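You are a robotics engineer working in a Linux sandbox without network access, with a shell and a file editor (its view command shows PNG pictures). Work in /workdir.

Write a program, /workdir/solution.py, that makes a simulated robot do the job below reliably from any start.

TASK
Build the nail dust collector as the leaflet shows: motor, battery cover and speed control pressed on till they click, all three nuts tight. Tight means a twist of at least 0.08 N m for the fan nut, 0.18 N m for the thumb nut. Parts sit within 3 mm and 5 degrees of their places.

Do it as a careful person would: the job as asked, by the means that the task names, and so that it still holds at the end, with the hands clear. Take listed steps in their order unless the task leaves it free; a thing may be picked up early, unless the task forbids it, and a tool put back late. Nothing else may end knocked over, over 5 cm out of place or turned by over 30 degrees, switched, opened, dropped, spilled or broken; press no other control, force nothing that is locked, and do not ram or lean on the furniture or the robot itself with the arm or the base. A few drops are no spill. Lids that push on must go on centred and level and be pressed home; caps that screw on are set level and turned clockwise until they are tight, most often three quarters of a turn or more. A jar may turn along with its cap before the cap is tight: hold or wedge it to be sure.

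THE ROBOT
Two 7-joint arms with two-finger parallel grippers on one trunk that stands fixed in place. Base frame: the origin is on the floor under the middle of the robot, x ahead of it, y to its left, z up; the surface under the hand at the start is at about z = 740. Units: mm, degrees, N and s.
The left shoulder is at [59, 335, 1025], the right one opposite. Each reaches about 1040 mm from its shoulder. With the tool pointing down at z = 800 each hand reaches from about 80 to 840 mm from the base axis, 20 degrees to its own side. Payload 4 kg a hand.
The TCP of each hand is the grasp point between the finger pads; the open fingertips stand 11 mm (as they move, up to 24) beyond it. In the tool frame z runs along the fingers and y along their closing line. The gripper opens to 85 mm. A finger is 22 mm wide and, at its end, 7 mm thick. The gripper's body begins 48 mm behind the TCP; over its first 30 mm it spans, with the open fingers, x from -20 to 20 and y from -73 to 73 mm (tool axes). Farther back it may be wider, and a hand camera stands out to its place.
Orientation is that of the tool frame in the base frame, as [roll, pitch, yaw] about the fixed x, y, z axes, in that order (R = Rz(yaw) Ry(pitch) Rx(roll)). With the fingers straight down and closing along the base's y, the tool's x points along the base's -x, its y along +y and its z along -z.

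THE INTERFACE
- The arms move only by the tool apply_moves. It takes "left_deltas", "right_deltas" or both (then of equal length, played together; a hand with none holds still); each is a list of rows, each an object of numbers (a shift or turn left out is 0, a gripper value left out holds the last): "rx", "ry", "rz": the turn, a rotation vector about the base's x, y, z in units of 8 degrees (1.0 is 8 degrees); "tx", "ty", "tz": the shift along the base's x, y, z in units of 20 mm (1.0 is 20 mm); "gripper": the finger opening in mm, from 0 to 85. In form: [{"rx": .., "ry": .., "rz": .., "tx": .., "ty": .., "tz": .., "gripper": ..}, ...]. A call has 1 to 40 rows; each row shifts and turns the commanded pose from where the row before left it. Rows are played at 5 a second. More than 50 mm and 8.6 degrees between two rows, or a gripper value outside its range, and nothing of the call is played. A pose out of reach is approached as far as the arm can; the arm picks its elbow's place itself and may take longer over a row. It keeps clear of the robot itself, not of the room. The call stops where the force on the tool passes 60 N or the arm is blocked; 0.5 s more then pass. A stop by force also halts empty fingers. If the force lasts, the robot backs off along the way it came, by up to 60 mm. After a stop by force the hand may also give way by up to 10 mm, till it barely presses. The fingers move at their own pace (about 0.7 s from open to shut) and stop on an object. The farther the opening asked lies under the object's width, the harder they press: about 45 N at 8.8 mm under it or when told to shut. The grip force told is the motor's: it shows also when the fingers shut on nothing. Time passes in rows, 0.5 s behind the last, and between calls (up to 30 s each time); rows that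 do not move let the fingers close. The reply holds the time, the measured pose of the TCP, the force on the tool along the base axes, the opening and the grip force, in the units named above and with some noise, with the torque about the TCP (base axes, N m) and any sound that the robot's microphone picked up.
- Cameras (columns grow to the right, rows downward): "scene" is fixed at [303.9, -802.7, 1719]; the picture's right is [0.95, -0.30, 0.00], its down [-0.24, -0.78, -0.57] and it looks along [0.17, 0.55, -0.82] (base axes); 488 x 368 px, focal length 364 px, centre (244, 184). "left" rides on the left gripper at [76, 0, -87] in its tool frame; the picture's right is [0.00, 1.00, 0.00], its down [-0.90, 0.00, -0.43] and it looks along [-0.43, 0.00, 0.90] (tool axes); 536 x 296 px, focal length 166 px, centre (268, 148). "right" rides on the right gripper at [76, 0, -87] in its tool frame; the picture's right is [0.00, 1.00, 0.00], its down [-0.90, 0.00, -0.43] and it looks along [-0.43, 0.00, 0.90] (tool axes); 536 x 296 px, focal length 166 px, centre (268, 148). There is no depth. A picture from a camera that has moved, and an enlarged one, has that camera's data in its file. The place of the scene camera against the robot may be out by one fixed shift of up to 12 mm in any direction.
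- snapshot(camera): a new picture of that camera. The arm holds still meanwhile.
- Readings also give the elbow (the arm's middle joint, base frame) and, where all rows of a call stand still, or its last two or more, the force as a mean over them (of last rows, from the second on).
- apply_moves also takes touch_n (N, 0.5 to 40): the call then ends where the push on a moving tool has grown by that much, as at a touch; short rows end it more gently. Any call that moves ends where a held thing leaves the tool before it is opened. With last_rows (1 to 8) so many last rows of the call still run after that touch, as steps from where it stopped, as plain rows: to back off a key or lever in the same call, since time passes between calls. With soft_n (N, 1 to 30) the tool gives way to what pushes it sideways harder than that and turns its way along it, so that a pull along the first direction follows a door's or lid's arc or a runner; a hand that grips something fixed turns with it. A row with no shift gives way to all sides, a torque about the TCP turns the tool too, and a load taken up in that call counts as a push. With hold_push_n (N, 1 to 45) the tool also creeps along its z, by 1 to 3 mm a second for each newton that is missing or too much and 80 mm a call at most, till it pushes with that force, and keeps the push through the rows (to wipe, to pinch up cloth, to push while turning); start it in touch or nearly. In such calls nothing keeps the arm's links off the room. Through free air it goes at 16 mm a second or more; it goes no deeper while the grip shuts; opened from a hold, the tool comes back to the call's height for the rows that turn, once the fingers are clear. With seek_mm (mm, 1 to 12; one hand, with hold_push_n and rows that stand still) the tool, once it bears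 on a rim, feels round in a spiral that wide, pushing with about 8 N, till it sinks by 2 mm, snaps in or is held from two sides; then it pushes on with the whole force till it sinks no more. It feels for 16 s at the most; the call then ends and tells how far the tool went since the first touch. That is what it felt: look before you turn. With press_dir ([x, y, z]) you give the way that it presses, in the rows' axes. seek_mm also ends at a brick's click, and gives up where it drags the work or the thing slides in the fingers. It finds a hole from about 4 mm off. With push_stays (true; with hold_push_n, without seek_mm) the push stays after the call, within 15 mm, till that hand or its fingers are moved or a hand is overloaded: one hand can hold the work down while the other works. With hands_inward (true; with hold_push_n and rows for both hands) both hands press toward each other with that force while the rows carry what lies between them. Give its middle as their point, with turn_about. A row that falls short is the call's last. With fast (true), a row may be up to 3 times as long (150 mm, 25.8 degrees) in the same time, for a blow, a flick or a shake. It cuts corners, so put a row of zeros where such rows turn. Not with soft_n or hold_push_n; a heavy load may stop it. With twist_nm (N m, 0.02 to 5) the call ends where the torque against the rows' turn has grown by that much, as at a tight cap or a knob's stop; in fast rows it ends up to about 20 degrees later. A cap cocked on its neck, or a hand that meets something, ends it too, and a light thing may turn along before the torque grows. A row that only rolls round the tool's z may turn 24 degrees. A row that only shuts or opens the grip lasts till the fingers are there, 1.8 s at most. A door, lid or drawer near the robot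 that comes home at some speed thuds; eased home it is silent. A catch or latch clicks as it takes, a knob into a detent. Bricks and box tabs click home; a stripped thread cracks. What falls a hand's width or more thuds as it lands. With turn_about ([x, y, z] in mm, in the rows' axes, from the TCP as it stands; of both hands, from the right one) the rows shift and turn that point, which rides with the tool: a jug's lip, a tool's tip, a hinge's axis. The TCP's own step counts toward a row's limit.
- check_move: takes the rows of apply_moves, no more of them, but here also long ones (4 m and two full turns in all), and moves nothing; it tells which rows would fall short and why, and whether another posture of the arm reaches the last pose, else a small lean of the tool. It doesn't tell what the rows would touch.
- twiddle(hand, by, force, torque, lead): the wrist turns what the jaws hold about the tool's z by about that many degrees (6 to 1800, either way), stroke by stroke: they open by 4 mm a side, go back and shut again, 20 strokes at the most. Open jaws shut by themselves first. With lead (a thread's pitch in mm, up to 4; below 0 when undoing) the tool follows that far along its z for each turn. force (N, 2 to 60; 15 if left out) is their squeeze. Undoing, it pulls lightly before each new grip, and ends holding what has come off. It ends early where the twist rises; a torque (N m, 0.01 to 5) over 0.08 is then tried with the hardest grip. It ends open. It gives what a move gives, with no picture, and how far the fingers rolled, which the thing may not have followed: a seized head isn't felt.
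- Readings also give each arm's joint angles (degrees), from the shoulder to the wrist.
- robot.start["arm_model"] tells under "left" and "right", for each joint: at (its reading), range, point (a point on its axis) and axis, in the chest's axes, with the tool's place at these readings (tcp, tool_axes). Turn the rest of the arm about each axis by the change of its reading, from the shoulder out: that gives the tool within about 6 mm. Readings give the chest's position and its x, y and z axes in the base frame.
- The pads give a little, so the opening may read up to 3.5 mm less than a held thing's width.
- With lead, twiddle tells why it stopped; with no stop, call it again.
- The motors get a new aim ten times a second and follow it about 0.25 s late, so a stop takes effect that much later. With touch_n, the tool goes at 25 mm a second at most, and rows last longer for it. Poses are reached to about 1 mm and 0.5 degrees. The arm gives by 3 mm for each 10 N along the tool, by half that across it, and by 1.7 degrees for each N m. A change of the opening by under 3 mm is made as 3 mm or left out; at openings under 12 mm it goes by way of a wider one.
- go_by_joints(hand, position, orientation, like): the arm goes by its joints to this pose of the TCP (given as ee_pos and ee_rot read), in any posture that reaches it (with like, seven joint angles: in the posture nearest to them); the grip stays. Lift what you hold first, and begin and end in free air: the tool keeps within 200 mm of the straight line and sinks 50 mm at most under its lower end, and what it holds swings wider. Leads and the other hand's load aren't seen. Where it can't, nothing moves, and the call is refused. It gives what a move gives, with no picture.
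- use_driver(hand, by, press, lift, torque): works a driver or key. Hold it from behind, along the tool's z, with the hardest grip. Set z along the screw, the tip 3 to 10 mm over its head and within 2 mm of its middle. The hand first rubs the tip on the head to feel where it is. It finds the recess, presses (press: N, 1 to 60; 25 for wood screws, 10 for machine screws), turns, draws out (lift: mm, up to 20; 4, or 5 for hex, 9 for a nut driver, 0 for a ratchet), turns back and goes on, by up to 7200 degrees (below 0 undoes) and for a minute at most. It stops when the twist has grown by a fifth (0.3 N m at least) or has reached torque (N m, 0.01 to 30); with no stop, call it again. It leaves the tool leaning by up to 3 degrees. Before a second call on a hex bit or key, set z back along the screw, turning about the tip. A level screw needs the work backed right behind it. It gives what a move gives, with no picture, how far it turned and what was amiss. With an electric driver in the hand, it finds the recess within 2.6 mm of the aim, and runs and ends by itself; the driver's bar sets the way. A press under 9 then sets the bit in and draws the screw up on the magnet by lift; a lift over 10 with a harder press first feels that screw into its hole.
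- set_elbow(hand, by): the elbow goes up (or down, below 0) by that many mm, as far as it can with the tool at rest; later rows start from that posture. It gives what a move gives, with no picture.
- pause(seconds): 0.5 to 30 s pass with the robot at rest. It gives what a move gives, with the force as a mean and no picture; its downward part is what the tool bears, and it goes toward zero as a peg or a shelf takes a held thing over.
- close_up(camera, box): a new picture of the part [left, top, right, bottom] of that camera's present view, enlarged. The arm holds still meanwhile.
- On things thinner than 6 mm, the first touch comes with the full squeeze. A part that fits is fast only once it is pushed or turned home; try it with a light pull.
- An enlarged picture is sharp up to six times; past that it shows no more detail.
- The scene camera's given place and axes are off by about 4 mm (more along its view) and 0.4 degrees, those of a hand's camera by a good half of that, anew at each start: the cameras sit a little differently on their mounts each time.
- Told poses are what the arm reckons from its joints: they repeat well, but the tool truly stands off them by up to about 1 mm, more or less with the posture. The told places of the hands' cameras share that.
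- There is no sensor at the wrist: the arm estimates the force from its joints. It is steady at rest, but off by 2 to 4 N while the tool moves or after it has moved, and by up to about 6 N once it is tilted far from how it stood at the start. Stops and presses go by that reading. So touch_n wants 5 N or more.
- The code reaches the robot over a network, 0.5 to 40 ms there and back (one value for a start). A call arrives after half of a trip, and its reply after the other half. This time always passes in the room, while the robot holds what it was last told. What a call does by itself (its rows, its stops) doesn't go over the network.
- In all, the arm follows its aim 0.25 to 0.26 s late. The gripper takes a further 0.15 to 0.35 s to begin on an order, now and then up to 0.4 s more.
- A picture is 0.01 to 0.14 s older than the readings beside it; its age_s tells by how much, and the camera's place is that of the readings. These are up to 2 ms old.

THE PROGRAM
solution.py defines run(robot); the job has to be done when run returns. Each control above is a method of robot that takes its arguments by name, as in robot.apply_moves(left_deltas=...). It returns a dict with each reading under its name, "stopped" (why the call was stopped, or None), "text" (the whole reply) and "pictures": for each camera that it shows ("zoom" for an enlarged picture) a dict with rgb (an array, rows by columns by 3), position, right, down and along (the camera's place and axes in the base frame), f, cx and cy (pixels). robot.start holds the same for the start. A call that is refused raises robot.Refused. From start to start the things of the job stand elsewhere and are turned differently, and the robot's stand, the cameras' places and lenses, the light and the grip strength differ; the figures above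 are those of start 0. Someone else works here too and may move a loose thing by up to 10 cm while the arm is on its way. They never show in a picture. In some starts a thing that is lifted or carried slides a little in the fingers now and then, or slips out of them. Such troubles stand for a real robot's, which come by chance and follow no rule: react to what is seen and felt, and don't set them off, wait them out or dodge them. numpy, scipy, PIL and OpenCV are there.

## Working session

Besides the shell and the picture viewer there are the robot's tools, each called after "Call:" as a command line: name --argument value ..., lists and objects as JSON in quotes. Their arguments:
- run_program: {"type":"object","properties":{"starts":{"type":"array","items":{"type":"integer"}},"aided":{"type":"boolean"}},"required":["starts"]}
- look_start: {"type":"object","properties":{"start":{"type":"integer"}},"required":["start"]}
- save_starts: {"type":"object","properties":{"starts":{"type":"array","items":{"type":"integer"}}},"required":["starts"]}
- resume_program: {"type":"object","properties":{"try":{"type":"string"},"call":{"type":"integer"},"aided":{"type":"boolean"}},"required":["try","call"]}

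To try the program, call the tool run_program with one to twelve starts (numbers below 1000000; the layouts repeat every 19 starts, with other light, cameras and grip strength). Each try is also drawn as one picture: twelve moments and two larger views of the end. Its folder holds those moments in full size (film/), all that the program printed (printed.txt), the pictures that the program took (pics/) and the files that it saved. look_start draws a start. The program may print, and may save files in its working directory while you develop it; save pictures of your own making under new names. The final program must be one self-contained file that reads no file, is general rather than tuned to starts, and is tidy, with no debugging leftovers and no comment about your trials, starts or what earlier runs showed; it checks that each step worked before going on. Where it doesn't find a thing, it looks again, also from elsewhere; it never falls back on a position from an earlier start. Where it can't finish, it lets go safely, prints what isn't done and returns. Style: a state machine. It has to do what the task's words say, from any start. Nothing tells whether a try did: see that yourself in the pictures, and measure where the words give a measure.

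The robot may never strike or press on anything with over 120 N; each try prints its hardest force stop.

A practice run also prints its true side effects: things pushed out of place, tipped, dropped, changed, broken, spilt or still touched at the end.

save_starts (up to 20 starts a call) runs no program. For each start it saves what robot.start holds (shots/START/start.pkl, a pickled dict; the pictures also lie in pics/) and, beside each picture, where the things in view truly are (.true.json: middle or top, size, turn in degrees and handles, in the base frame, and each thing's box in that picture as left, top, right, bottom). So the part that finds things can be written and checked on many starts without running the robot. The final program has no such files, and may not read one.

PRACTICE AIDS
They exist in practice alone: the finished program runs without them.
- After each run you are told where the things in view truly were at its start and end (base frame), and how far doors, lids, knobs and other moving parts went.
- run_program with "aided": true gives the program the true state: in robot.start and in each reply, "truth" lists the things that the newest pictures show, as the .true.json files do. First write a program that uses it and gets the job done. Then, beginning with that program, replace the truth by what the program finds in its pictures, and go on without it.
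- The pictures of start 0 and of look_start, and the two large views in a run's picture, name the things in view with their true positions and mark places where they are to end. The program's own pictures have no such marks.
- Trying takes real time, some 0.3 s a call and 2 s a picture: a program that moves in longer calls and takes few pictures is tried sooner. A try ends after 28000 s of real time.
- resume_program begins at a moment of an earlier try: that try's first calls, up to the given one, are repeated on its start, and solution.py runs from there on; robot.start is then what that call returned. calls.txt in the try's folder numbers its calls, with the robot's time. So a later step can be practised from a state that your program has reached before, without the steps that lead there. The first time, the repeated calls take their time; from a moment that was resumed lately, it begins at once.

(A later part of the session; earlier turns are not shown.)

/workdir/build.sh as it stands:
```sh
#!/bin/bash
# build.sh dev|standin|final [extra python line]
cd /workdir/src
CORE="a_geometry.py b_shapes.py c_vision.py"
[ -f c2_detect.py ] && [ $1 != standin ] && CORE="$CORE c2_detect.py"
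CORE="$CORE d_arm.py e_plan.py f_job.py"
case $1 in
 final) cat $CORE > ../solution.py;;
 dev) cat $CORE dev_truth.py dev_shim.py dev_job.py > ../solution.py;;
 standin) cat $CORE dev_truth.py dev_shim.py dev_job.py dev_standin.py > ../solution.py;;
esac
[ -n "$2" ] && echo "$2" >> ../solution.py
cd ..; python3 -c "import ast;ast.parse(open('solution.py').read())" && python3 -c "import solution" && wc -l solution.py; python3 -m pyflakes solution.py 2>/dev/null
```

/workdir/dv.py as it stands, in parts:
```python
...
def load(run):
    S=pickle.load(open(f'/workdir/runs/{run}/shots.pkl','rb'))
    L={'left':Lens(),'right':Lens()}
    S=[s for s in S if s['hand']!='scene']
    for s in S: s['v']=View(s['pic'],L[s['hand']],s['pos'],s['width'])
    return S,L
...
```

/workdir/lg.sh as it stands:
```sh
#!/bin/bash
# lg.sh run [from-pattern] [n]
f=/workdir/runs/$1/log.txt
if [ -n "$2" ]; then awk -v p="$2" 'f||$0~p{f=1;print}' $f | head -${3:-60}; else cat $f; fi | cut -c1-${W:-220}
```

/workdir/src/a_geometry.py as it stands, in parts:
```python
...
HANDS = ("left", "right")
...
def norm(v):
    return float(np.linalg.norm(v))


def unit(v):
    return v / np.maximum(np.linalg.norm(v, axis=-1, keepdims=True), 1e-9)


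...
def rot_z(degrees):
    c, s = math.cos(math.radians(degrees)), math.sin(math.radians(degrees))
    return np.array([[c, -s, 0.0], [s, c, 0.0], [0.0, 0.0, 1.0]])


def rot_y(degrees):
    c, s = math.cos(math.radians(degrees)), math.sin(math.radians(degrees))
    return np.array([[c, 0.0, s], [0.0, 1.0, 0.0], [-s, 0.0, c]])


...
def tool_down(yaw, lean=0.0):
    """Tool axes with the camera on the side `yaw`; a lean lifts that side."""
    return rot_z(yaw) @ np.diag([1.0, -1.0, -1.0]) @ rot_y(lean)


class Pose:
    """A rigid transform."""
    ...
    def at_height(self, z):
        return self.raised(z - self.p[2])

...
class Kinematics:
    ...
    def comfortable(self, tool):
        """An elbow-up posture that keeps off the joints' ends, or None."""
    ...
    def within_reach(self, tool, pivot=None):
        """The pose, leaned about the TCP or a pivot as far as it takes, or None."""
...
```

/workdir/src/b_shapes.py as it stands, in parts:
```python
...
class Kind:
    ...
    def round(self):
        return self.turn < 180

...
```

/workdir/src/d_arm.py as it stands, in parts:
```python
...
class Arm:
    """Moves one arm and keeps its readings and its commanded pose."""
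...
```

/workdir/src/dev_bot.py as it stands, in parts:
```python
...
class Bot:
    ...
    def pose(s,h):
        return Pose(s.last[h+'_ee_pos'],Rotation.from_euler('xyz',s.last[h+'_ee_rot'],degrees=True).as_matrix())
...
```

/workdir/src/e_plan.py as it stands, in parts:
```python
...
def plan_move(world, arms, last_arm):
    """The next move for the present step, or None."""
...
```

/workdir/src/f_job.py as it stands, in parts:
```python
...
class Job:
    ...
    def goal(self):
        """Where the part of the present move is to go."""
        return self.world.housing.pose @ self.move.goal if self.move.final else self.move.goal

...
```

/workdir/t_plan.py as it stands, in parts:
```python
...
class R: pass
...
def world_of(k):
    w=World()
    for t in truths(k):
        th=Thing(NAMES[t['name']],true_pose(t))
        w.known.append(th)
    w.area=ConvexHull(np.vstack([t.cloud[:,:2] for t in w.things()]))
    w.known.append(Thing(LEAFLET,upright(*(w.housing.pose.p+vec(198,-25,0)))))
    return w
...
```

View /workdir/v/a.png

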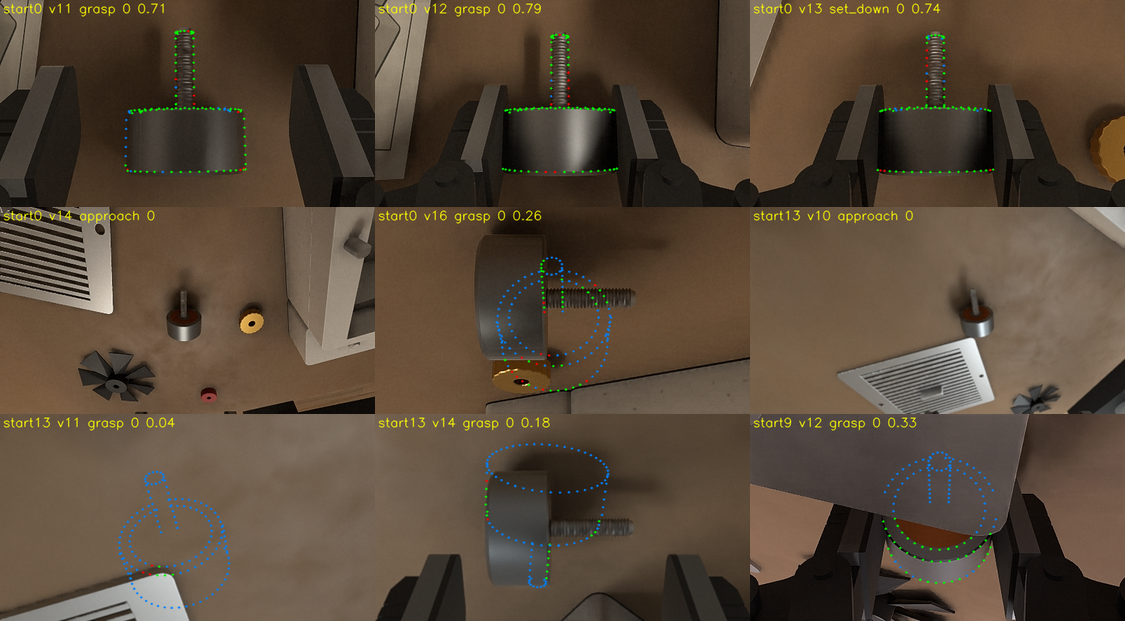

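```bash
cd /workdir
python3 - <<'EOF'
def sub(path, old, new):
    s=open(path).read(); assert s.count(old)==1,(path,old,s.count(old)); open(path,'w').write(s.replace(old,new))
EOF
grep -n "MOVE\|go_by" runs/022_start9/log.txt | sed -n 11,16p | cut -c1-200; ./lg.sh 022_start14 "== PLAN" 400 | grep -v "3r d(0.0 0.0 0.0 rz0)  " | cut -c1-190 | sed -e 's/ apply//' -e 's/ F \[/ F[/' | head -150
```

```text
22:  70.2    #37 l go_by   -> [ 528.5 -147.   929.7] yaw -166.5 ln 0.1 F [1.  2.5 0. ] Mz 0.15 w 85.2/0 q[ 45  57  -3  35   2  87 120]  
24:  78.1    #40 l go_by   -> [ 504.7 -139.8  930. ] yaw -46.7 ln 0.1 F [ 1.3  2.2 -0.9] Mz 0.01 w 85.2/0 q[47 53  1 45 -1 83  1]  
26:  86.0    #43 l go_by   -> [ 510.4 -165.   929.5] yaw 73.1 ln 0.1 F [ 0.7  2.7 -0.5] Mz 0.09 w 85.2/0 q[  48   57    1   35   -1   88 -120]  
30:  87.0   MOVE left fan motor to [420.5  58.7 740. ] from [436.3  42.9 758. ] lean 29 > 65 w 36 cpu 3.8
32:  99.2    #46 l go_by   -> [431.4  21.5 897.1] yaw -84.8 ln 28.8 F [ 2.1  1.  -0.9] Mz 0.03 w 85.2/0 q[56 40  0 85 28 70 19]  
47: 111.1    #59 go_by_joints REFUSED it found no way there; nothing moved
  87.3 == PLAN 0 fan motor
  87.3   MOVE left fan motor to [470.3 259.3 740. ] from [424.1 145.3 758. ] lean 45 > 45 w 36 cpu 3.0
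  87.3 == APPROACH 0 fan motor
 105.2    #46 l go_by   -> [414.7 171.  896.8] yaw -68.8 ln 45.1 F[ 2.2  0.1 -0.9] Mz -0.19 w 85.1/0 q[-10  24  -1 136 -80  44 151]  
 106.3   STOCK ['v10'] gone [] new [] lacking [] cpu 0.0
 106.3 == GRASP 0 fan motor
 107.7    #49 l 4r d(0.0 0.0 -75.4 rz0) g48  -> [413.8 170.9 821.6] yaw -68.9 ln 45.2 F[ 1.7  0.6 -0.3] Mz -0.04 w 48.5/0   
 108.8   FIT  fan motor v11 sup 0.57 seen 0.84 d [0.0, 0.33, 0.4] [-0.3, 0.0, -0.0] at [423.7 145.5 758. ] yaw 111.0 | truth-fit [0.1, 0.4, 0.0] tilt 90 yaw 111.0 z [740.0, 776.0]
 110.0    #52 l 2r d(-0.6 0.2 -15.0 rz0)  -> [414.5 171.  807.3] yaw -68.3 ln 45.1 F[1.5 1.5 0.1] Mz -0.19 w 48.5/0   
 112.1    #53 l 8r d(0.0 0.0 -39.7 rz0) {'touch_n': 9} -> [413.6 170.9 767. ] yaw -68.9 ln 44.9 F[ 1.2 -0.5  0.3] Mz -0.06 w 48.5/0   
 113.6    #54 l 2r d(0.0 0.0 0.0 rz0) g26  -> [413.5 171.  767. ] yaw -68.8 ln 44.9 F[ 0.8 -0.5  0.4] Mz -0.05 w 35.9/31   
 114.8   FIT inhand fan motor v12 sup 0.68 seen 0.77 d [-0.27, -0.09, 1.23] [-0.0, -1.6, 0.0] at [423.7 145.1 756.1] yaw 106.6 | truth-fit [0.1, 0.8, 1.2] tilt 90 yaw 21.0 z [740.0, 776.0]
 116.3    #57 l 4r d(0.0 0.0 39.7 rz0)  -> [413.4 170.9 806.7] yaw -68.9 ln 44.8 F[ 0.7  0.7 -1.7] Mz -0.10 w 35.9/30   
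 116.3 == CARRY 0 fan motor
 117.6    #58 l 4r d(0.0 0.0 94.2 rz0)  -> [413.1 171.4 900.9] yaw -68.9 ln 44.8 F[ 1.3  0.8 -1.8] Mz -0.27 w 35.9/31   
 127.6    #59 l go_by   -> [479.5 258.9 901. ] yaw -0.2 ln 45.0 F[-1.9 -0.9 -0.4] Mz -0.02 w 35.9/31 q[  7  58   1  57  -5 110  -6]  
 127.6 == SET_DOWN 0 fan motor
 128.8    #60 l 3r d(0.0 0.0 -63.4 rz0)  -> [478.6 259.6 837.7] yaw -0.2 ln 45.0 F[-2.1 -0.8 -0.4] Mz 0.01 w 35.9/31   
 130.1    #61 l 4r d(0.0 0.0 -55.0 rz0)  -> [479.6 259.2 782.5] yaw -0.2 ln 45.0 F[-1.9 -0.5  1.8] Mz 0.13 w 35.9/31   
 131.2   FIT inhand fan motor v13 sup 0.85 seen 0.77 d [0.77, -0.11, 0.69] [-0.0, -1.2, -0.0] at [470.1 259.4 754.3] yaw 179.7 | truth-fit [0.5, -0.4, 0.3] tilt 0 yaw 0.0 z [754.0, 798.0]
 134.0    #64 l 10r d(0.0 0.0 -20.0 rz0) {'touch_n': 6} -> [479.  259.4 768.1] yaw -0.2 ln 45.0 F[-2.7 -1.3  1.3] Mz 0.09 w 35.9/31  STOP:stopped in row 10 (left hand): the force on t
 134.8    #65 l 1r d(0.0 0.0 0.0 rz0)  -> [479.  259.4 768.1] yaw -0.2 ln 45.0 F[-2.7 -1.2  0.8] Mz 0.10 w 35.9/31   
 136.1    #66 l 2r d(0.0 0.0 0.0 rz0) g48  -> [479.  259.4 768.1] yaw 0.3 ln 45.0 F[-2.4 -1.5  0.1] Mz 0.02 w 47.7/0   
 137.8    #67 l 6r d(0.0 0.0 69.3 rz0)  -> [478.8 259.3 838.2] yaw 0.3 ln 44.9 F[-2.2 -2.  -1.5] Mz -0.28 w 47.7/0   
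 137.8 == PLAN 0 fan motor
 137.8   MOVE left fan motor final from [470.3 259.3 740. ] lean 0 > 0 w 36 cpu 0.4
 137.8 == APPROACH 0 fan motor
 139.3    #68 l 3r d(0.0 0.0 59.6 rz0)  -> [479.5 259.5 897.3] yaw 0.3 ln 44.9 F[-2.1 -1.9 -0.7] Mz -0.18 w 47.7/0   
 143.0    #69 l go_by   -> [470.5 259.5 897.1] yaw -14.8 ln 0.2 F[ 2.1 -0.6 -1.3] Mz -0.05 w 47.7/0 q[  9  25  -1 105   0  50   5]  
 144.1   STOCK ['v14'] gone [] new [] lacking [] cpu 0.0
 144.1 == GRASP 0 fan motor
 145.3    #72 l 3r d(0.0 0.0 -70.0 rz0) g48  -> [469.7 259.7 827. ] yaw -14.8 ln 0.4 F[ 0.6  0.  -1.1] Mz 0.29 w 47.7/0   
 146.5   FIT  fan motor v15 sup 0.85 seen 0.86 d [-0.28, 0.16, 0.0] [0.0, 0.0, 0.0] at [470.6 259.2 740. ] yaw 180.0 | truth-fit [0.4, -0.2, 0.5] tilt 0 yaw 0.0 z [740.0, 784.0]
 147.5    #75 l 2r d(0.3 -0.2 -15.0 rz0)  -> [470.6 259.1 811.9] yaw -14.8 ln 0.3 F[1.2 0.  0.5] Mz 0.12 w 47.7/0   
 149.8    #76 l 9r d(0.0 0.0 -41.4 rz0) {'touch_n': 9} -> [470.4 259.1 770.2] yaw -14.8 ln 0.3 F[-0.1  0.6  1. ] Mz 0.15 w 47.7/0   
 150.5    #77 l 1r d(0.2 0.1 0.4 rz-0)  -> [471.1 259.  771.6] yaw -15.4 ln 0.2 F[ 0.  -0.1 -0.8] Mz 0.08 w 47.7/0   
 151.3    #78 l 1r d(-0.5 0.2 -1.0 rz0)  -> [470.7 259.1 770.2] yaw -14.8 ln 0.2 F[ 0.6 -0.7  0. ] Mz 0.20 w 47.7/0   
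 152.8    #79 l 2r d(0.0 0.0 0.0 rz0) g26  -> [470.8 259.1 770.2] yaw -14.8 ln 0.2 F[ 0.7 -0.7  0. ] Mz 0.19 w 35.5/33   
 153.9   FIT inhand fan motor v16 sup 0.77 seen 0.72 d [-0.04, -0.03, 0.36] [0.0, -0.4, -0.0] at [470.4 259.3 739.6] yaw -179.8 | truth-fit [0.5, -0.2, 0.9] tilt 0 yaw 1.0 z [740.0, 784.0]
 155.4    #82 l 4r d(0.0 0.0 41.4 rz0)  -> [470.7 259.4 812.1] yaw -14.8 ln 0.2 F[ 0.3 -0.3 -2.2] Mz -0.01 w 35.5/33   
 155.4 == CARRY 0 fan motor
 156.8    #83 l 4r d(0.0 0.0 90.8 rz0)  -> [470.  259.5 902.6] yaw -14.8 ln 0.2 F[ 1.5  0.4 -2.7] Mz -0.06 w 35.5/33   
 160.2    #84 l go_by   -> [640.1  33.6 902. ] yaw -45.1 ln 0.1 F[ 1.5  0.  -1.1] Mz -0.04 w 35.5/32 q[26 54 -2 46  2 79 17]  
 161.3   FIT  housing v17 sup 0.79 seen 0.78 d [0.01, 0.07, 0.0] [0.0, 0.0, 0.0] at [639.8  34.2 740. ] yaw -0.0 | truth-fit [0.2, -0.2, -0.2] tilt 0 yaw -90.0 z [740.0, 837.0]
 161.3 == INSERT 0 fan motor
 163.2    #87 l 6r d(0.0 0.1 -110.0 rz0)  -> [640.2  34.1 792. ] yaw -45.0 ln 0.2 F[ 0.7 -0.5 -1.9] Mz 0.12 w 35.5/33   
 164.3   FIT inhand fan motor v18 sup 0.88 seen 0.72 d [-0.27, 0.03, -0.35] [-0.0, -0.1, 0.0] at [639.8  34.4 762.2] yaw 150.0 | truth-fit [0.2, -0.4, 0.3] tilt 0 yaw -30.0 z [762.0, 806.0]
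 165.1    #90 l 1r d(0.0 0.0 -6.0 rz0)  -> [640.   34.3 786. ] yaw -45.1 ln 0.1 F[ 1.1  0.7 -1.3] Mz 0.03 w 35.5/32   
 167.1    #91 l 7r d(0.0 0.0 -15.6 rz0) {'touch_n': 7} -> [640.3  34.  777.8] yaw -45.1 ln 0.1 F[-0.4  0.6  1.2] Mz 0.14 w 35.5/33  STOP:stopped in row 7 (left hand): the force on the
 167.1 == PRESS 0 fan motor
 169.0    #92 l 7r d(0.0 0.0 0.0 rz0) {'hold_push_n': 20} -> [640.3  33.9 777.5] yaw -45.1 ln 0.4 F[-7.   3.9 19.5] Mz 0.14 w 35.5/33   
 171.0    #93 l 7r d(0.0 0.0 0.0 rz0) {'hold_push_n': 32} -> [640.1  33.9 776.1] yaw -44.9 ln 0.2 F[-12.4   7.1  31.4] Mz 0.13 w 35.5/32   heard: snap 
 171.0 == RELEASE 0 fan motor
 172.9    #94 l 7r d(0.0 0.0 0.0 rz0) {'hold_push_n': 3} -> [640.1  33.8 776.1] yaw -44.9 ln 0.2 F[-0.4  0.5  3. ] Mz 0.13 w 35.5/33   
 173.6    #95 l 1r d(0.0 0.0 1.5 rz0)  -> [640.1  33.8 776.1] yaw -44.9 ln 0.2 F[ 1.1 -0.3 -0.6] Mz 0.14 w 35.5/32   
 174.9    #96 l 2r d(0.0 0.0 0.0 rz0) g42  -> [640.1  33.8 776.1] yaw -44.9 ln 0.2 F[0.3 0.  0.8] Mz 0.08 w 42.5/0   
 176.7    #97 l 6r d(0.0 0.0 58.1 rz0)  -> [640.1  34.2 835.2] yaw -44.9 ln 0.2 F[ 0.6 -1.3 -0.5] Mz -0.09 w 42.5/0   
 176.7 == CHECK 0 fan motor
 177.8    #98 l 3r d(0.0 0.0 62.8 rz0)  -> [639.8  34.  897.6] yaw -44.9 ln 0.2 F[ 1.9  0.5 -0.6] Mz -0.06 w 42.5/0   
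 178.9   FIT  housing v19 sup 0.80 seen 0.82 d [0.02, -0.05, 0.0] [0.0, 0.0, 0.0] at [639.8  34.1 740. ] yaw -0.0 | truth-fit [0.2, -0.2, -0.2] tilt 0 yaw -90.0 z [740.0, 837.0]
 178.9   FIT  fan motor v20 sup 0.87 seen 0.88 d [-0.13, -0.04, 0.0] [0.0, 0.0, 0.0] at [640.   34.1 746. ] yaw 150.0 | truth-fit [0.0, -0.1, 0.5] tilt 0 yaw -30.0 z [746.0, 790.0]
 178.9 == PLAN 1 fan wheel
 178.9   MOVE left fan wheel final from [543.7 395.6 740. ] lean 0 > 0 w 30 cpu 0.4
 178.9 == APPROACH 1 fan wheel
 182.2    #102 l go_by   -> [543.5 395.7 897.4] yaw 1.2 ln 0.2 F[ 1.2  0.3 -1.1] Mz -0.07 w 42.5/0 q[-8 32  0 91  0 56  7]  
 183.3   STOCK ['v21'] gone [] new [] lacking [] cpu 0.0
 183.3 == GRASP 1 fan wheel
 184.7    #105 l 4r d(0.0 0.0 -95.3 rz0) g42  -> [544.  395.5 801.6] yaw 1.1 ln 0.0 F[1.2 0.8 0.5] Mz 0.08 w 42.5/0   
 185.8   FIT  fan wheel v22 sup 0.88 seen 0.88 d [0.85, 1.01, 0.0] [0.0, 0.0, 5.2] at [542.4 395.9 740. ] yaw 126.2 | truth-fit [-0.4, 0.1, -0.4] tilt 0 yaw 121.0 z [740.0, 757.0]
 187.0    #108 l 2r d(-1.3 0.2 -15.0 rz5)  -> [542.9 395.9 786.8] yaw 6.2 ln 0.0 F[ 0.5 -1.8  0.9] Mz 0.18 w 42.5/0   
 188.1    #109 l 3r d(0.0 0.0 -14.5 rz0) {'touch_n': 9} -> [542.6 395.9 772.6] yaw 6.2 ln 0.0 F[ 0.4 -0.5  0.6] Mz 0.11 w 42.5/0   
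 189.4    #110 l 2r d(0.0 0.0 0.0 rz0) g20  -> [542.6 395.8 772.5] yaw 6.2 ln 0.1 F[ 0.1 -0.5  0.6] Mz 0.10 w 28.9/31   
 190.5   FIT inhand fan wheel v23 sup 0.43 seen 0.70 d [0.16, 0.04, 0.09] [0.0, -0.8, -0.0] at [542.2 395.7 739.9] yaw 126.2 | truth-fit [-0.3, -0.7, 0.7] tilt 0 yaw 119.0 z [740.0, 757.0]
 191.6    #113 l 2r d(0.0 0.0 14.5 rz0)  -> [542.  395.5 786.7] yaw 6.2 ln 0.0 F[ 0.  -0.5 -2.6] Mz -0.12 w 28.9/32   
 191.6 == CARRY 1 fan wheel
 193.2    #114 l 5r d(0.0 0.0 117.8 rz0)  -> [542.8 396.2 905.2] yaw 6.1 ln 0.1 F[ 1.6  0.8 -2.3] Mz 0.02 w 28.9/32   
 195.8    #115 l go_by   -> [640.2  33.4 905.1] yaw -30.0 ln 0.2 F[ 1.8 -0.1 -1.4] Mz -0.01 w 28.9/31 q[26 54 -1 46  1 79  3]  
 197.0   FIT  housing v24 sup 0.78 seen 0.86 d [-0.08, -0.06, 0.0] [0.0, 0.0, 0.0] at [639.7  34.1 740. ] yaw -0.0 | truth-fit [0.3, -0.1, -0.2] tilt 0 yaw -90.0 z [740.0, 837.0]
 197.0 == INSERT 1 fan wheel
 198.6    #118 l 4r d(-0.1 -0.1 -72.0 rz0)  -> [639.7  33.8 832.7] yaw -30.0 ln 0.1 F[ 1.3 -0.3 -2.2] Mz 0.11 w 28.9/31   
 199.7   FIT inhand fan wheel v25 sup 0.47 seen 0.69 d [-0.2, 0.32, -0.09] [0.0, -0.5, 0.0] at [639.   33.8 800.3] yaw 90.0 | truth-fit [-0.0, 0.2, 0.3] tilt 0 yaw 83.0 z [800.0, 817.0]
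 200.7    #121 l 1r d(0.0 0.0 -6.0 rz0)  -> [639.7  34.3 826.2] yaw -30.0 ln 0.1 F[ 2.6 -0.2 -1.4] Mz 0.20 w 28.9/31   
 201.4    #122 l 1r d(0.2 -0.3 0.3 rz-0)  -> [640.2  34.  827.1] yaw -30.0 ln 0.2 F[ 1.7 -0.1 -2.1] Mz 0.05 w 28.9/31   
 202.1    #123 l 1r d(-0.3 0.0 -0.6 rz-0)  -> [640.3  34.2 825.7] yaw -30.0 ln 0.2 F[ 0.4 -0.5 -2.2] Mz 0.05 w 28.9/31   
 205.8    #124 l 15r d(0.0 0.0 -36.7 rz0) {'touch_n': 7} -> [639.9  33.6 796.8] yaw -30.0 ln 0.2 F[ 0.4  0.1 -0.2] Mz 0.12 w 28.9/32  STOP:stopped in row 15 (left hand): the force on 
 205.8 == RELEASE 1 fan wheel
 206.5    #125 l 1r d(0.0 0.0 0.0 rz0)  -> [640.   33.6 796.8] yaw -30.0 ln 0.2 F[ 0.6  0.  -0.4] Mz 0.12 w 28.9/32   
 207.8    #126 l 2r d(0.0 0.0 0.0 rz0) g36  -> [640.   33.6 796.8] yaw -30.0 ln 0.2 F[ 0.6  0.  -0.8] Mz 0.11 w 35.9/0   
 209.2    #127 l 4r d(0.1 0.3 31.5 rz0)  -> [639.5  34.  828.5] yaw -30.0 ln 0.2 F[ 1.  -0.4 -1.9] Mz 0.12 w 35.9/0   
 209.2 == CHECK 1 fan wheel
 210.3    #128 l 3r d(0.0 0.0 68.7 rz0)  -> [639.8  34.4 896.7] yaw -30.0 ln 0.1 F[ 0.8  0.7 -1.8] Mz 0.09 w 35.9/0   
 211.4   FIT  housing v26 sup 0.86 seen 0.85 d [0.19, 0.2, 0.0] [0.0, 0.0, -0.0] at [639.9  34.3 740. ] yaw -0.0 | truth-fit [0.1, -0.3, -0.2] tilt 0 yaw -90.0 z [740.0, 837.0]
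 211.4   FIT  fan wheel v27 sup 0.74 seen 0.98 d [-0.57, 0.21, 0.0] [0.0, 0.0, -1.6] at [639.7  33.7 764. ] yaw 88.4 | truth-fit [-0.7, -0.7, 0.6] tilt 0 yaw 83.0 z [764.0, 781.0]
 211.4 == PLAN 2 fan nut
 217.1    #132 l go_by   -> [ 300.1  480.8 1000. ] yaw -0.2 ln 0.1 F[ 2.4 -0.4 -1.8] Mz 0.15 w 35.9/0 q[-24   0   8 116   0  64  33]  
 217.1   MOVE right fan nut to [470.3 259.3 740. ] from [774.5 -65.8 740. ] lean 8 > 8 w 25 cpu 1.7
 217.1 == APPROACH 2 fan nut
 222.0    #133 r go_by   -> [777.8 -64.2 897.2] yaw 17.8 ln 11.9 F[ 1.2 -1.1  0. ] Mz 0.02 w 85.1/0 q[20 67  0 21  0 80 -3]  
 223.1   STOCK ['v28'] gone [] new [] lacking [] cpu 0.0
 223.1 == GRASP 2 fan nut
 225.0    #136 r 4r d(0.0 0.0 -99.2 rz0) g37  -> [777.4 -64.7 797.2] yaw 17.8 ln 8.2 F[ 0.2 -0.4  1.2] Mz 0.00 w 37.4/0   
 226.2   FIT  fan nut v29 sup 0.90 seen 0.83 d [-0.93, -0.11, 0.0] [0.0, 0.0, -0.0] at [774.4 -66.7 740. ] yaw 78.0 | truth-fit [-0.4, -0.3, 0.5] tilt 0 yaw 78.0 z [740.0, 751.0]
 227.2    #139 r 2r d(-0.1 -0.9 -15.0 rz0)  -> [777.1 -66.2 782.1] yaw 17.8 ln 8.1 F[-0.3 -1.8  1.9] Mz 0.12 w 37.4/0   
 228.5    #140 r 4r d(0.0 0.0 -15.1 rz0) {'touch_n': 9} -> [777.3 -65.6 767. ] yaw 17.8 ln 8.2 F[ 0.9 -0.7  1.1] Mz -0.01 w 37.4/0   
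 229.3    #141 r 1r d(0.3 -0.1 0.7 rz0)  -> [777.4 -65.6 768.6] yaw 18.4 ln 7.7 F[ 0.8 -0.9  0.3] Mz 0.01 w 37.4/0   
 230.0    #142 r 1r d(0.2 -0.1 -0.9 rz-0)  -> [778.2 -66.6 768. ] yaw 17.8 ln 8.2 F[ 0.2 -0.6  0.4] Mz -0.03 w 37.4/0   
 231.5    #143 r 2r d(0.0 0.0 0.0 rz0) g15  -> [778.2 -66.5 768. ] yaw 17.8 ln 8.2 F[ 0.2 -0.6  0.4] Mz -0.04 w 25.2/32   
 232.7   FIT inhand fan nut v30 sup 0.89 seen 0.59 d [0.59, -0.02, -0.44] [-0.0, -0.6, 0.0] at [775.  -67.5 740.5] yaw 77.8 | truth-fit [-1.0, -0.5, -0.0] tilt 0 yaw 78.0 z [740.0, 752.0]
 233.7    #146 r 2r d(0.0 0.0 15.1 rz0)  -> [778.9 -66.  783.1] yaw 17.8 ln 8.3 F[-0.2 -0.3 -1.2] Mz -0.09 w 25.2/32   
 233.7 == CARRY 2 fan nut
 235.3    #147 r 5r d(0.0 0.0 117.6 rz0)  -> [778.3 -66.3 900.3] yaw 17.7 ln 12.0 F[ 1.  -1.   1.6] Mz -0.10 w 25.2/32   
 237.8    #148 r go_by   -> [471.6 263.  900.6] yaw 59.9 ln 8.0 F[ 1.6 -0.6  0.5] Mz 0.02 w 25.2/32 q[54 60 -1 34  0 77  5]  
 237.8 == SET_DOWN 2 fan nut
 238.9    #149 r 3r d(0.0 0.0 -62.2 rz0)  -> [472.4 263.2 838.5] yaw 59.9 ln 8.0 F[ 1.6 -0.3  1.6] Mz -0.04 w 25.2/32   
 240.2    #150 r 4r d(0.0 0.0 -55.0 rz0)  -> [472.  262.4 783.1] yaw 59.9 ln 8.0 F[ 0.7 -0.7  1.2] Mz -0.06 w 25.2/32   
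 241.3   FIT inhand fan nut v31 sup 0.93 seen 0.59 d [-0.2, -0.01, -0.72] [-0.0, 1.5, 0.0] at [470.3 259.6 755.7] yaw 119.9 | truth-fit [-1.2, -0.5, -0.2] tilt 0 yaw 120.0 z [755.0, 767.0]
 244.1    #153 r 10r d(0.0 0.0 -20.0 rz0) {'touch_n': 6} -> [472.2 263.1 767.9] yaw 59.9 ln 8.0 F[ 0.4 -0.1  1.6] Mz -0.05 w 24.8/32  STOP:stopped in row 10 (right hand): the force on
 244.9    #154 r 1r d(0.0 0.0 0.0 rz0)  -> [472.3 263.1 767.9] yaw 59.9 ln 8.0 F[0.4 0.  1.3] Mz -0.05 w 24.8/32   
 246.0    #155 r 2r d(0.0 0.0 0.0 rz0) g37  -> [471.8 262.4 767.7] yaw 59.9 ln 7.9 F[1.  0.2 0.6] Mz -0.01 w 36.6/0   
 247.7    #156 r 6r d(0.0 0.0 70.1 rz0)  -> [471.9 262.1 837.5] yaw 59.9 ln 7.9 F[ 0.3 -0.9  0.7] Mz -0.10 w 36.6/0   
 247.7 == PLAN 2 fan nut
 247.7   MOVE right fan nut final from [470.3 259.3 740. ] lean 0 > 0 w 25 cpu 0.1
 247.7 == APPROACH 2 fan nut
 249.0    #157 r 3r d(0.0 0.0 59.0 rz0)  -> [471.7 262.1 897. ] yaw 59.9 ln 7.9 F[ 0.1 -1.4  1. ] Mz -0.08 w 36.6/0   
 250.2    #158 r go_by   -> [470.4 259.3 897.2] yaw 59.9 ln 4.2 F[ 0.3 -1.   0.8] Mz 0.08 w 36.6/0 q[55 65 -1 25  1 86  5]  
 251.3   STOCK ['v32'] gone [] new [] lacking [] cpu 0.0
 251.3 == GRASP 2 fan nut
 253.1    #161 r 5r d(0.0 0.0 -100.5 rz-0) g37  -> [470.1 259.5 796.4] yaw 59.8 ln 0.1 F[ 1.1 -0.6 -1. ] Mz 0.04 w 36.6/0   
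 254.2   FIT  fan nut v33 sup 0.05 seen 0.83 d [-3.32, -4.12, 0.0] [0.0, 0.0, -0.0] at [475.5 258.5 740. ] yaw 120.0 | truth-fit [19.5, 82.5, 0.5] tilt 0 yaw 119.0 z [740.0, 751.0]
 254.2 !! TROUBLE Trouble the fan nut was not where it had been seen
 254.2 == RECOVER 2 fan nut
 255.8    #164 r 5r d(0.0 0.0 100.5 rz0)  -> [470.4 259.  896.3] yaw 59.9 ln 3.9 F[ 0.5  0.7 -0.6] Mz -0.13 w 36.6/0   
 255.8 == SURVEY 2 fan nut
 260.6    #165 r go_by   -> [ 299.8 -480.5 1000.1] yaw 0.2 ln 0.2 F[ 1.2 -0.4  0.3] Mz -0.04 w 36.6/0 q[-26   0   7 116   0  64  33]  
 263.7    #166 l go_by   -> [ 412.1  259.1 1070. ] yaw 0.0 ln 11.0 F[1.6 0.6 0.2] Mz 0.13 w 35.9/0 q[ -1   0 -14 104   3  66 -14]  
 264.8   STOCK ['v34'] gone [] new [('fan nut', array([495.3, 342. , 740. ]), 0)] lacking [] cpu 0.0
 264.8 == PLAN 2 fan nut
 264.8   MOVE left fan nut final from [495.3 342.  740. ] lean 0 > 0 w 25 cpu 0.1
 264.8 == APPROACH 2 fan nut
 267.0    #172 l go_by   -> [495.6 342.1 896.5] yaw -0.7 ln 0.1 F[ 1.3 -0.4  0.3] Mz 0.19 w 35.9/0 q[ -2  27   0 102   0  52   3]  
 268.1   STOCK ['v35'] gone [] new [] lacking [] cpu 0.0
 268.1 == GRASP 2 fan nut
 269.7    #175 l 5r d(0.0 0.0 -100.5 rz0) g37  -> [495.4 342.2 796.7] yaw -0.8 ln 0.1 F[ 1.7 -0.7 -0.6] Mz 0.12 w 35.9/0   
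 270.8   FIT  fan nut v36 sup 0.90 seen 0.83 d [0.04, 0.82, 0.0] [0.0, 0.0, 0.0] at [494.6 341.7 740. ] yaw 119.0 | truth-fit [0.4, -0.7, 0.5] tilt 0 yaw 119.0 z [740.0, 751.0]
 272.0    #178 l 2r d(-0.7 -0.4 -15.0 rz0)  -> [494.8 341.7 781.5] yaw -0.8 ln 0.2 F[ 1.2 -0.4 -0.9] Mz 0.05 w 35.9/0   
 273.3    #179 l 4r d(0.0 0.0 -15.5 rz0) {'touch_n': 9} -> [494.6 341.7 765.3] yaw -0.8 ln 0.2 F[ 0.8 -1.  -0.1] Mz 0.23 w 35.9/0   
 274.9    #180 l 2r d(0.0 0.0 0.0 rz0) g15  -> [494.7 341.7 765.4] yaw -0.8 ln 0.2 F[ 0.7 -1.   0. ] Mz 0.24 w 25.2/33   
 276.0   FIT inhand fan nut v37 sup 0.87 seen 0.58 d [-0.26, -0.07, -0.26] [0.0, 1.3, -0.0] at [495.  341.7 740.3] yaw 119.2 | truth-fit [0.2, 0.3, 0.2] tilt 0 yaw 119.0 z [740.0, 752.0]
 277.0    #183 l 2r d(0.0 0.0 15.5 rz0)  -> [494.2 341.5 781.6] yaw -0.8 ln 0.2 F[ 0.8 -1.4 -1.8] Mz -0.07 w 25.2/33   
 277.0 == CARRY 2 fan nut
```

```bash
cd /workdir && ./lg.sh 022_start14 "== SCREW" 400 | grep "twist\|FIT\|==" | cut -c1-200 | sed -e 's/ apply//' -e 's/ F \[/ F[/' | head -20
cat > t_fk.py <<'EOF'
from t_plan import *
def FK(K,q):
    s=K.side; R1=rot_z(-s*q[0])@rot_y(q[1])@rot_z(s*q[2]); R2=R1@rot_y(q[3]); R=R2@rot_z(s*q[4])@rot_y(q[5])@rot_z(s*q[6]+180)
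    return Pose(K.shoulder+R1[:,2]*K.upper+R2[:,2]*K.fore+R[:,2]*K.hand,R)
def path(K,a,b):
    P=[FK(K,a+(b-a)*t) for t in np.linspace(0,1,21)]; p=np.array([x.p for x in P]); d=unit(p[-1]-p[0]); r=p-p[0]
    t=np.clip(r@d,0,norm(p[-1]-p[0])); dev=np.linalg.norm(r-t[:,None]*d,axis=1).max()
    return dev, min(p[0,2],p[-1,2])-p[:,2].min()
if __name__=='__main__':
  for k in map(int,sys.argv[1:]):
    r=R(); r.start=pickle.load(open(f'shots/{k}/start.pkl','rb')); arms=[Arm(r,h) for h in HANDS]
    w=world_of(k); last=None
    while True:
        m=plan_move(w,arms,last); last=m.arm; K=m.arm.kinematics
        if m.final: break
        A=K.within_reach((m.part.pose@m.grasp).at_height(897)); B=K.within_reach((m.goal@m.grasp).at_height(897))
        qa,qb=K.comfortable(A),K.comfortable(B); q0=K.comfortable(Pose((300,math.copysign(480,K.shoulder[1]),1000),tool_down(0)))
        print(k,m.arm.name,qa.round(),qb.round(),'dev %.0f sink %.0f'%path(K,qa,qb),'| from park dev %.0f sink %.0f'%path(K,q0,qa), 'fk err %.2f'%norm(FK(K,qa).p-A.p)); m.part.pose=m.goal
EOF
(python3 t_fk.py 0 1 2 3 4 5 6 7 8 9 > /tmp/p1.txt 2>&1 &  python3 t_fk.py 10 11 12 13 14 15 16 17 18 > /tmp/p2.txt 2>&1; wait; cat /tmp/p1.txt /tmp/p2.txt | sed 's/\. / /g; s/  */ /g')
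```

```text
 292.1 == SCREW 2 fan nut
 297.7    #197 l 12r d(0.0 0.0 -0.8 rz-288) {'twist_nm': 0.45} -> [639.8  34.1 812.1] yaw -171.4 ln 0.1 F[-0.7  0.8  2.6] Mz 0.12 w 24.1/30   
 314.0    #204 l 12r d(0.0 0.0 -0.8 rz-288) {'twist_nm': 0.45} -> [640.5  34.  811.3] yaw -171.5 ln 0.3 F[-1.4  0.2  3.6] Mz -0.03 w 25.5/35   heard: pop 
 328.7    #211 l 12r d(0.0 0.0 -0.8 rz-288) {'twist_nm': 0.45} -> [639.9  34.2 809.5] yaw -171.5 ln 0.3 F[0.3 0.3 2.6] Mz 0.06 w 25.2/35   
 344.2    #218 l 12r d(0.0 0.0 -0.8 rz-288) {'twist_nm': 0.45} -> [639.7  34.1 807.9] yaw -171.5 ln 0.2 F[-1.9  1.5  2.4] Mz -0.01 w 24.4/30   
 359.5    #225 l 12r d(0.0 0.0 -0.8 rz-288) {'twist_nm': 0.45} -> [639.8  33.8 807.4] yaw -171.7 ln 0.2 F[-2.3 -0.5  1.6] Mz 0.08 w 25.9/35   
 374.6    #232 l 12r d(0.0 0.0 -0.8 rz-288) {'twist_nm': 0.45} -> [640.2  34.2 806.3] yaw -171.4 ln 0.3 F[-1.   1.3  3.6] Mz 0.04 w 24.4/31   
 392.6    #239 l 36r d(0.0 0.0 -0.8 rz-288) {'twist_nm': 0.28} -> [640.   34.1 805.5] yaw -171.3 ln 0.2 F[ 1.7 -1.5  1.6] Mz 0.11 w 25.5/34   
 407.9    #246 l 36r d(0.0 0.0 -0.8 rz-288) {'twist_nm': 0.28} -> [639.6  34.4 806. ] yaw -34.2 ln 0.1 F[ 0.1 -1.6  0. ] Mz -0.06 w 25.9/36  STOP:stopped in row 21 (left hand): the torque grew 
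 416.8    #253 l 36r d(0.0 0.0 -0.8 rz-288) {'twist_nm': 0.28} -> [640.4  34.8 807. ] yaw 109.5 ln 0.0 F[ 1.6 -0.7 -0.4] Mz 0.02 w 24.1/31  STOP:stopped in row 3 (left hand): the torque grew by
 416.8 == RELEASE 2 fan nut
 419.9 == CHECK 2 fan nut
 422.2   FIT  housing v40 sup 0.87 seen 0.68 d [0.04, -0.02, 0.0] [0.0, 0.0, 0.0] at [640.   33.9 740. ] yaw -0.1 | truth-fit [-0.0, 0.1, -0.2] tilt 0 yaw -90.0 z [740.0, 837.0]
 422.2   FIT  fan nut v41 sup 0.92 seen 0.61 d [-0.29, 0.42, 0.0] [0.0, 0.0, -0.0] at [640.6  33.9 781. ] yaw -123.0 | truth-fit [-0.6, 0.1, 0.5] tilt 0 yaw -137.0 z [781.0, 793.0]
 422.2 == PLAN 3 battery
 422.2 == FINISH 3 battery
0 left [ 13 59 0 52 -43 61 88.] [ 31 26 0 123 -31 -10 24.] dev 26 sink 22 | from park dev 121 sink 0 fk err 0.00
0 left [ 27 64 0 32 -2 109 -4.] [ 4 43 0 120 -116 57 164.] dev 151 sink 14 | from park dev 122 sink 0 fk err 0.00
1 left [-22 64 0 39 -11 113 -16.] [-26 26 0 141 32 -39 -9.] dev 159 sink 99 | from park dev 52 sink 0 fk err 0.00
2 left [-15 53 0 65 0 102 0.] [ 45 29 0 132 61 57 -158.] dev 28 sink 9 | from park dev 28 sink 0 fk err 0.00
3 left [ 56 29 0 97 -0 54 -25.] [ 18 12 0 125 -0 43 13.] dev 33 sink 0 | from park dev 121 sink 0 fk err 0.00
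3 left [ 35 46 20 87 -3 93 -163.] [10 43 0 91 -7 90 -7.] dev 5 sink 5 | from park dev 34 sink 0 fk err 0.00
4 left [ 16 69 0 25 -33 72 -75.] [ 22 62 0 40 -15 108 -0.] dev 28 sink 23 | from park dev 164 sink 0 fk err 0.00
4 left [ 41 26 0 131 -39 -24 21.] [61 49 0 76 38 83 45.] dev 138 sink 91 | from park dev 86 sink 0 fk err 0.00
5 right [ 8 67 -0 28 -30 78 53.] [ 36 45 -0 74 -32 47 39.] dev 36 sink 0 | from park dev 133 sink 0 fk err 0.00
5 left [ -1 50 0 75 -37 85 -44.] [ 18 23 0 137 19 -26 -9.] dev 120 sink 90 | from park dev 48 sink 0 fk err 0.00
6 right [ 55 29 -0 122 -32 -18 21.] [71 49 -0 77 47 72 57.] dev 139 sink 84 | from park dev 140 sink 0 fk err 0.00
7 left [ -4 43 0 86 -26 84 -31.] [-16 38 0 108 -54 65 144.] dev 13 sink 0 | from park dev 32 sink 0 fk err 0.00
8 right [ 33 51 -0 72 -23 96 152.] [72 45 -0 86 32 84 34.] dev 51 sink 27 | from park dev 97 sink 0 fk err 0.00
9 left [56 40 0 85 28 71 20.] [ -33 52 -40 139 -110 39 -164.] dev 190 sink 83 | from park dev 95 sink 0 fk err 0.00
10 left [76 46 0 85 36 81 39.] [ 68 22 0 139 -56 -32 22.] dev 196 sink 93 | from park dev 108 sink 0 fk err 0.00
11 right [ 55 47 -0 63 0 70 -73.] [ 52 59 -0 38 0 83 -10.] dev 2 sink 0 | from park dev 168 sink 0 fk err 0.00
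11 left [ -1 47 0 77 -25 89 -33.] [-15 37 0 112 -56 64 145.] dev 11 sink 0 | from park dev 42 sink 0 fk err 0.00
12 left [-16 25 0 131 -87 41 146.] [ 3 59 0 54 -24 105 -31.] dev 58 sink 0 | from park dev 31 sink 0 fk err 0.00
13 left [ 22 63 0 35 11 109 47.] [ 65 31 0 138 88 54 -160.] dev 36 sink 3 | from park dev 100 sink 0 fk err 0.00
14 left [ -9 24 0 136 -81 45 151.] [ 6 58 0 57 -5 110 -6.] dev 58 sink 3 | from park dev 16 sink 0 fk err 0.00
15 left [ 43 26 0 109 11 68 19.] [ 76 49 20 141 95 56 164.] dev 73 sink 13 | from park dev 47 sink 0 fk err 0.00
16 right [ 66 27 -0 128 -45 -24 25.] [81 51 -0 72 42 80 53.] dev 161 sink 89 | from park dev 152 sink 0 fk err 0.00
17 right [51 37 -0 85 16 49 49.] [ 59 45 -0 70 15 73 -14.] dev 3 sink 3 | from park dev 134 sink 0 fk err 0.00
17 right [ 51 26 -0 129 1 -21 -1.] [ 69 64 -0 44 34 102 49.] dev 88 sink 83 | from park dev 151 sink 0 fk err 0.00
18 right [ 48 57 -0 46 2 101 4.] [ 65 41 -0 135 -36 -62 2.] dev 191 sink 126 | from park dev 143 sink 0 fk err 0.00
```

```bash
cd /workdir && ./lg.sh 022_start14 "== INSERT 2" 26 | cut -c1-170 | sed -e 's/ apply//' -e 's/ F \[/ F[/'; grep -c . runs/022_start14/log.txt; grep "heard" runs/022_start14/log.txt | cut -c1-20,130-200; tail -12 runs/022_start14/calls.txt | cut -c1-200 | head -3
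```

```text
 285.8 == INSERT 2 fan nut
 287.3    #189 l 4r d(-0.1 -0.2 -72.0 rz-0)  -> [640.3  33.6 825.5] yaw 116.8 ln 0.2 F[ 1.1 -0.2  0.5] Mz 0.19 w 25.2/33   
 288.4    #190 l 3r d(0.0 0.0 0.0 rz0)  -> [640.2  33.9 825.3] yaw 116.8 ln 0.2 F[ 1.  -0.1  0.5] Mz 0.19 w 25.2/33   
 288.4   FIT inhand fan nut v39 sup 0.94 seen 0.58 d [0.62, 0.08, -0.0] [0.0, -0.2, -0.0] at [640.3  34.1 800.1] yaw -123.2 | truth-fit [-0.2, -0.1, -0.6] tilt 0 yaw -124
 289.2    #192 l 1r d(0.0 0.0 -6.0 rz0)  -> [640.5  33.8 819.7] yaw 116.8 ln 0.2 F[ 1.5 -1.2  0.9] Mz 0.02 w 25.2/33   
 289.9    #193 l 1r d(-0.6 0.2 -0.3 rz0)  -> [639.2  33.6 819. ] yaw 117.2 ln 0.2 F[ 1.  -1.6  0.1] Mz 0.09 w 25.2/33   
 290.7    #194 l 1r d(0.7 0.4 0.4 rz-0)  -> [640.3  34.3 819.3] yaw 117.1 ln 0.1 F[ 0.4 -0.6 -0.5] Mz 0.03 w 25.2/33   
 292.1    #195 l 6r d(0.0 0.0 -13.6 rz0) {'touch_n': 7} -> [640.1  34.3 813.2] yaw 117.1 ln 0.0 F[ 0.3 -0.7  1.9] Mz 0.11 w 24.8/32  STOP:stopped in row 4 (left ha
 292.1 == SCREW 2 fan nut
 292.8    #196 l 1r d(0.0 0.0 -1.5 rz0)  -> [640.1  34.3 813.2] yaw 117.2 ln 0.1 F[-0.3 -0.2  3.4] Mz 0.11 w 24.8/32   
 297.7    #197 l 12r d(0.0 0.0 -0.8 rz-288) {'twist_nm': 0.45} -> [639.8  34.1 812.1] yaw -171.4 ln 0.1 F[-0.7  0.8  2.6] Mz 0.12 w 24.1/30   
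 298.4    #198 l 1r d(0.0 0.0 1.2 rz0)  -> [639.8  34.1 812.1] yaw -171.4 ln 0.1 F[0.4 0.4 2.2] Mz 0.09 w 24.1/30   
 299.8    #199 l 2r d(0.0 0.0 0.0 rz0) g33  -> [640.4  34.6 811.2] yaw -171.3 ln 0.1 F[ 0.6 -0.4 -0.2] Mz 0.20 w 33.3/0   
 304.7    #200 l 12r d(0.0 0.0 0.3 rz288)  -> [640.3  33.6 811.8] yaw 117.1 ln 0.2 F[ 0.5 -0.1 -1.5] Mz 0.12 w 33.3/0   
 305.4    #201 l 1r d(0.0 0.0 0.0 rz-0)  -> [640.2  34.5 811.9] yaw 116.8 ln 0.1 F[ 0.9 -0.3 -1.9] Mz 0.01 w 33.3/0   
 306.8    #202 l 2r d(0.0 0.0 0.0 rz0) g15  -> [640.   34.4 812.1] yaw 116.8 ln 0.1 F[ 0.3 -0.6 -1.3] Mz -0.08 w 25.9/35   
 307.5    #203 l 1r d(0.0 0.0 -1.5 rz0)  -> [640.   34.4 812.1] yaw 116.8 ln 0.2 F[-0.2 -0.2  1.4] Mz -0.09 w 25.9/35   
 314.0    #204 l 12r d(0.0 0.0 -0.8 rz-288) {'twist_nm': 0.45} -> [640.5  34.  811.3] yaw -171.5 ln 0.3 F[-1.4  0.2  3.6] Mz -0.03 w 25.5/35   heard: pop 
 314.7    #205 l 1r d(0.0 0.0 1.2 rz0)  -> [640.5  34.  811.3] yaw -171.4 ln 0.3 F[-0.6 -0.1  2.4] Mz -0.07 w 25.5/35   
 315.9    #206 l 2r d(0.0 0.0 0.0 rz0) g33  -> [640.1  34.1 810.1] yaw -171.4 ln 0.3 F[ 0.6 -0.5  0.7] Mz 0.00 w 32.9/0   heard: snap 
 320.8    #207 l 12r d(0.0 0.0 0.3 rz288)  -> [639.7  34.4 810.4] yaw 116.8 ln 0.3 F[ 0.5 -1.1 -1.2] Mz 0.08 w 32.9/0   
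 321.5    #208 l 1r d(0.0 0.0 0.0 rz-0)  -> [639.8  34.6 810.1] yaw 116.6 ln 0.3 F[ 0.6 -1.3 -1.2] Mz 0.08 w 32.9/0   
 323.1    #209 l 2r d(0.0 0.0 0.0 rz0) g15  -> [640.3  34.8 810.2] yaw 116.6 ln 0.3 F[ 1.3 -1.  -0.6] Mz 0.08 w 25.2/35   
 323.8    #210 l 1r d(0.0 0.0 -1.5 rz0)  -> [640.3  34.8 810.2] yaw 116.6 ln 0.3 F[ 0.1 -0.5  2.4] Mz 0.08 w 25.2/35   
 328.7    #211 l 12r d(0.0 0.0 -0.8 rz-288) {'twist_nm': 0.45} -> [639.9  34.2 809.5] yaw -171.5 ln 0.3 F[0.3 0.3 2.6] Mz 0.06 w 25.2/35   
 329.4    #212 l 1r d(0.0 0.0 0.2 rz0)  -> [639.9  34.2 809.5] yaw -171.5 ln 0.3 F[0.4 0.6 2.8] Mz 0.07 w 25.2/34   
289
 171.0    #93 l appl0.13 w 35.5/32   heard: snap 
 314.0    #204 l appMz -0.03 w 25.5/35   heard: pop 
 315.9    #206 l appheard: snap 
250 413.7 s apply_moves
251 415.0 s apply_moves
252 415.8 s apply_moves
```

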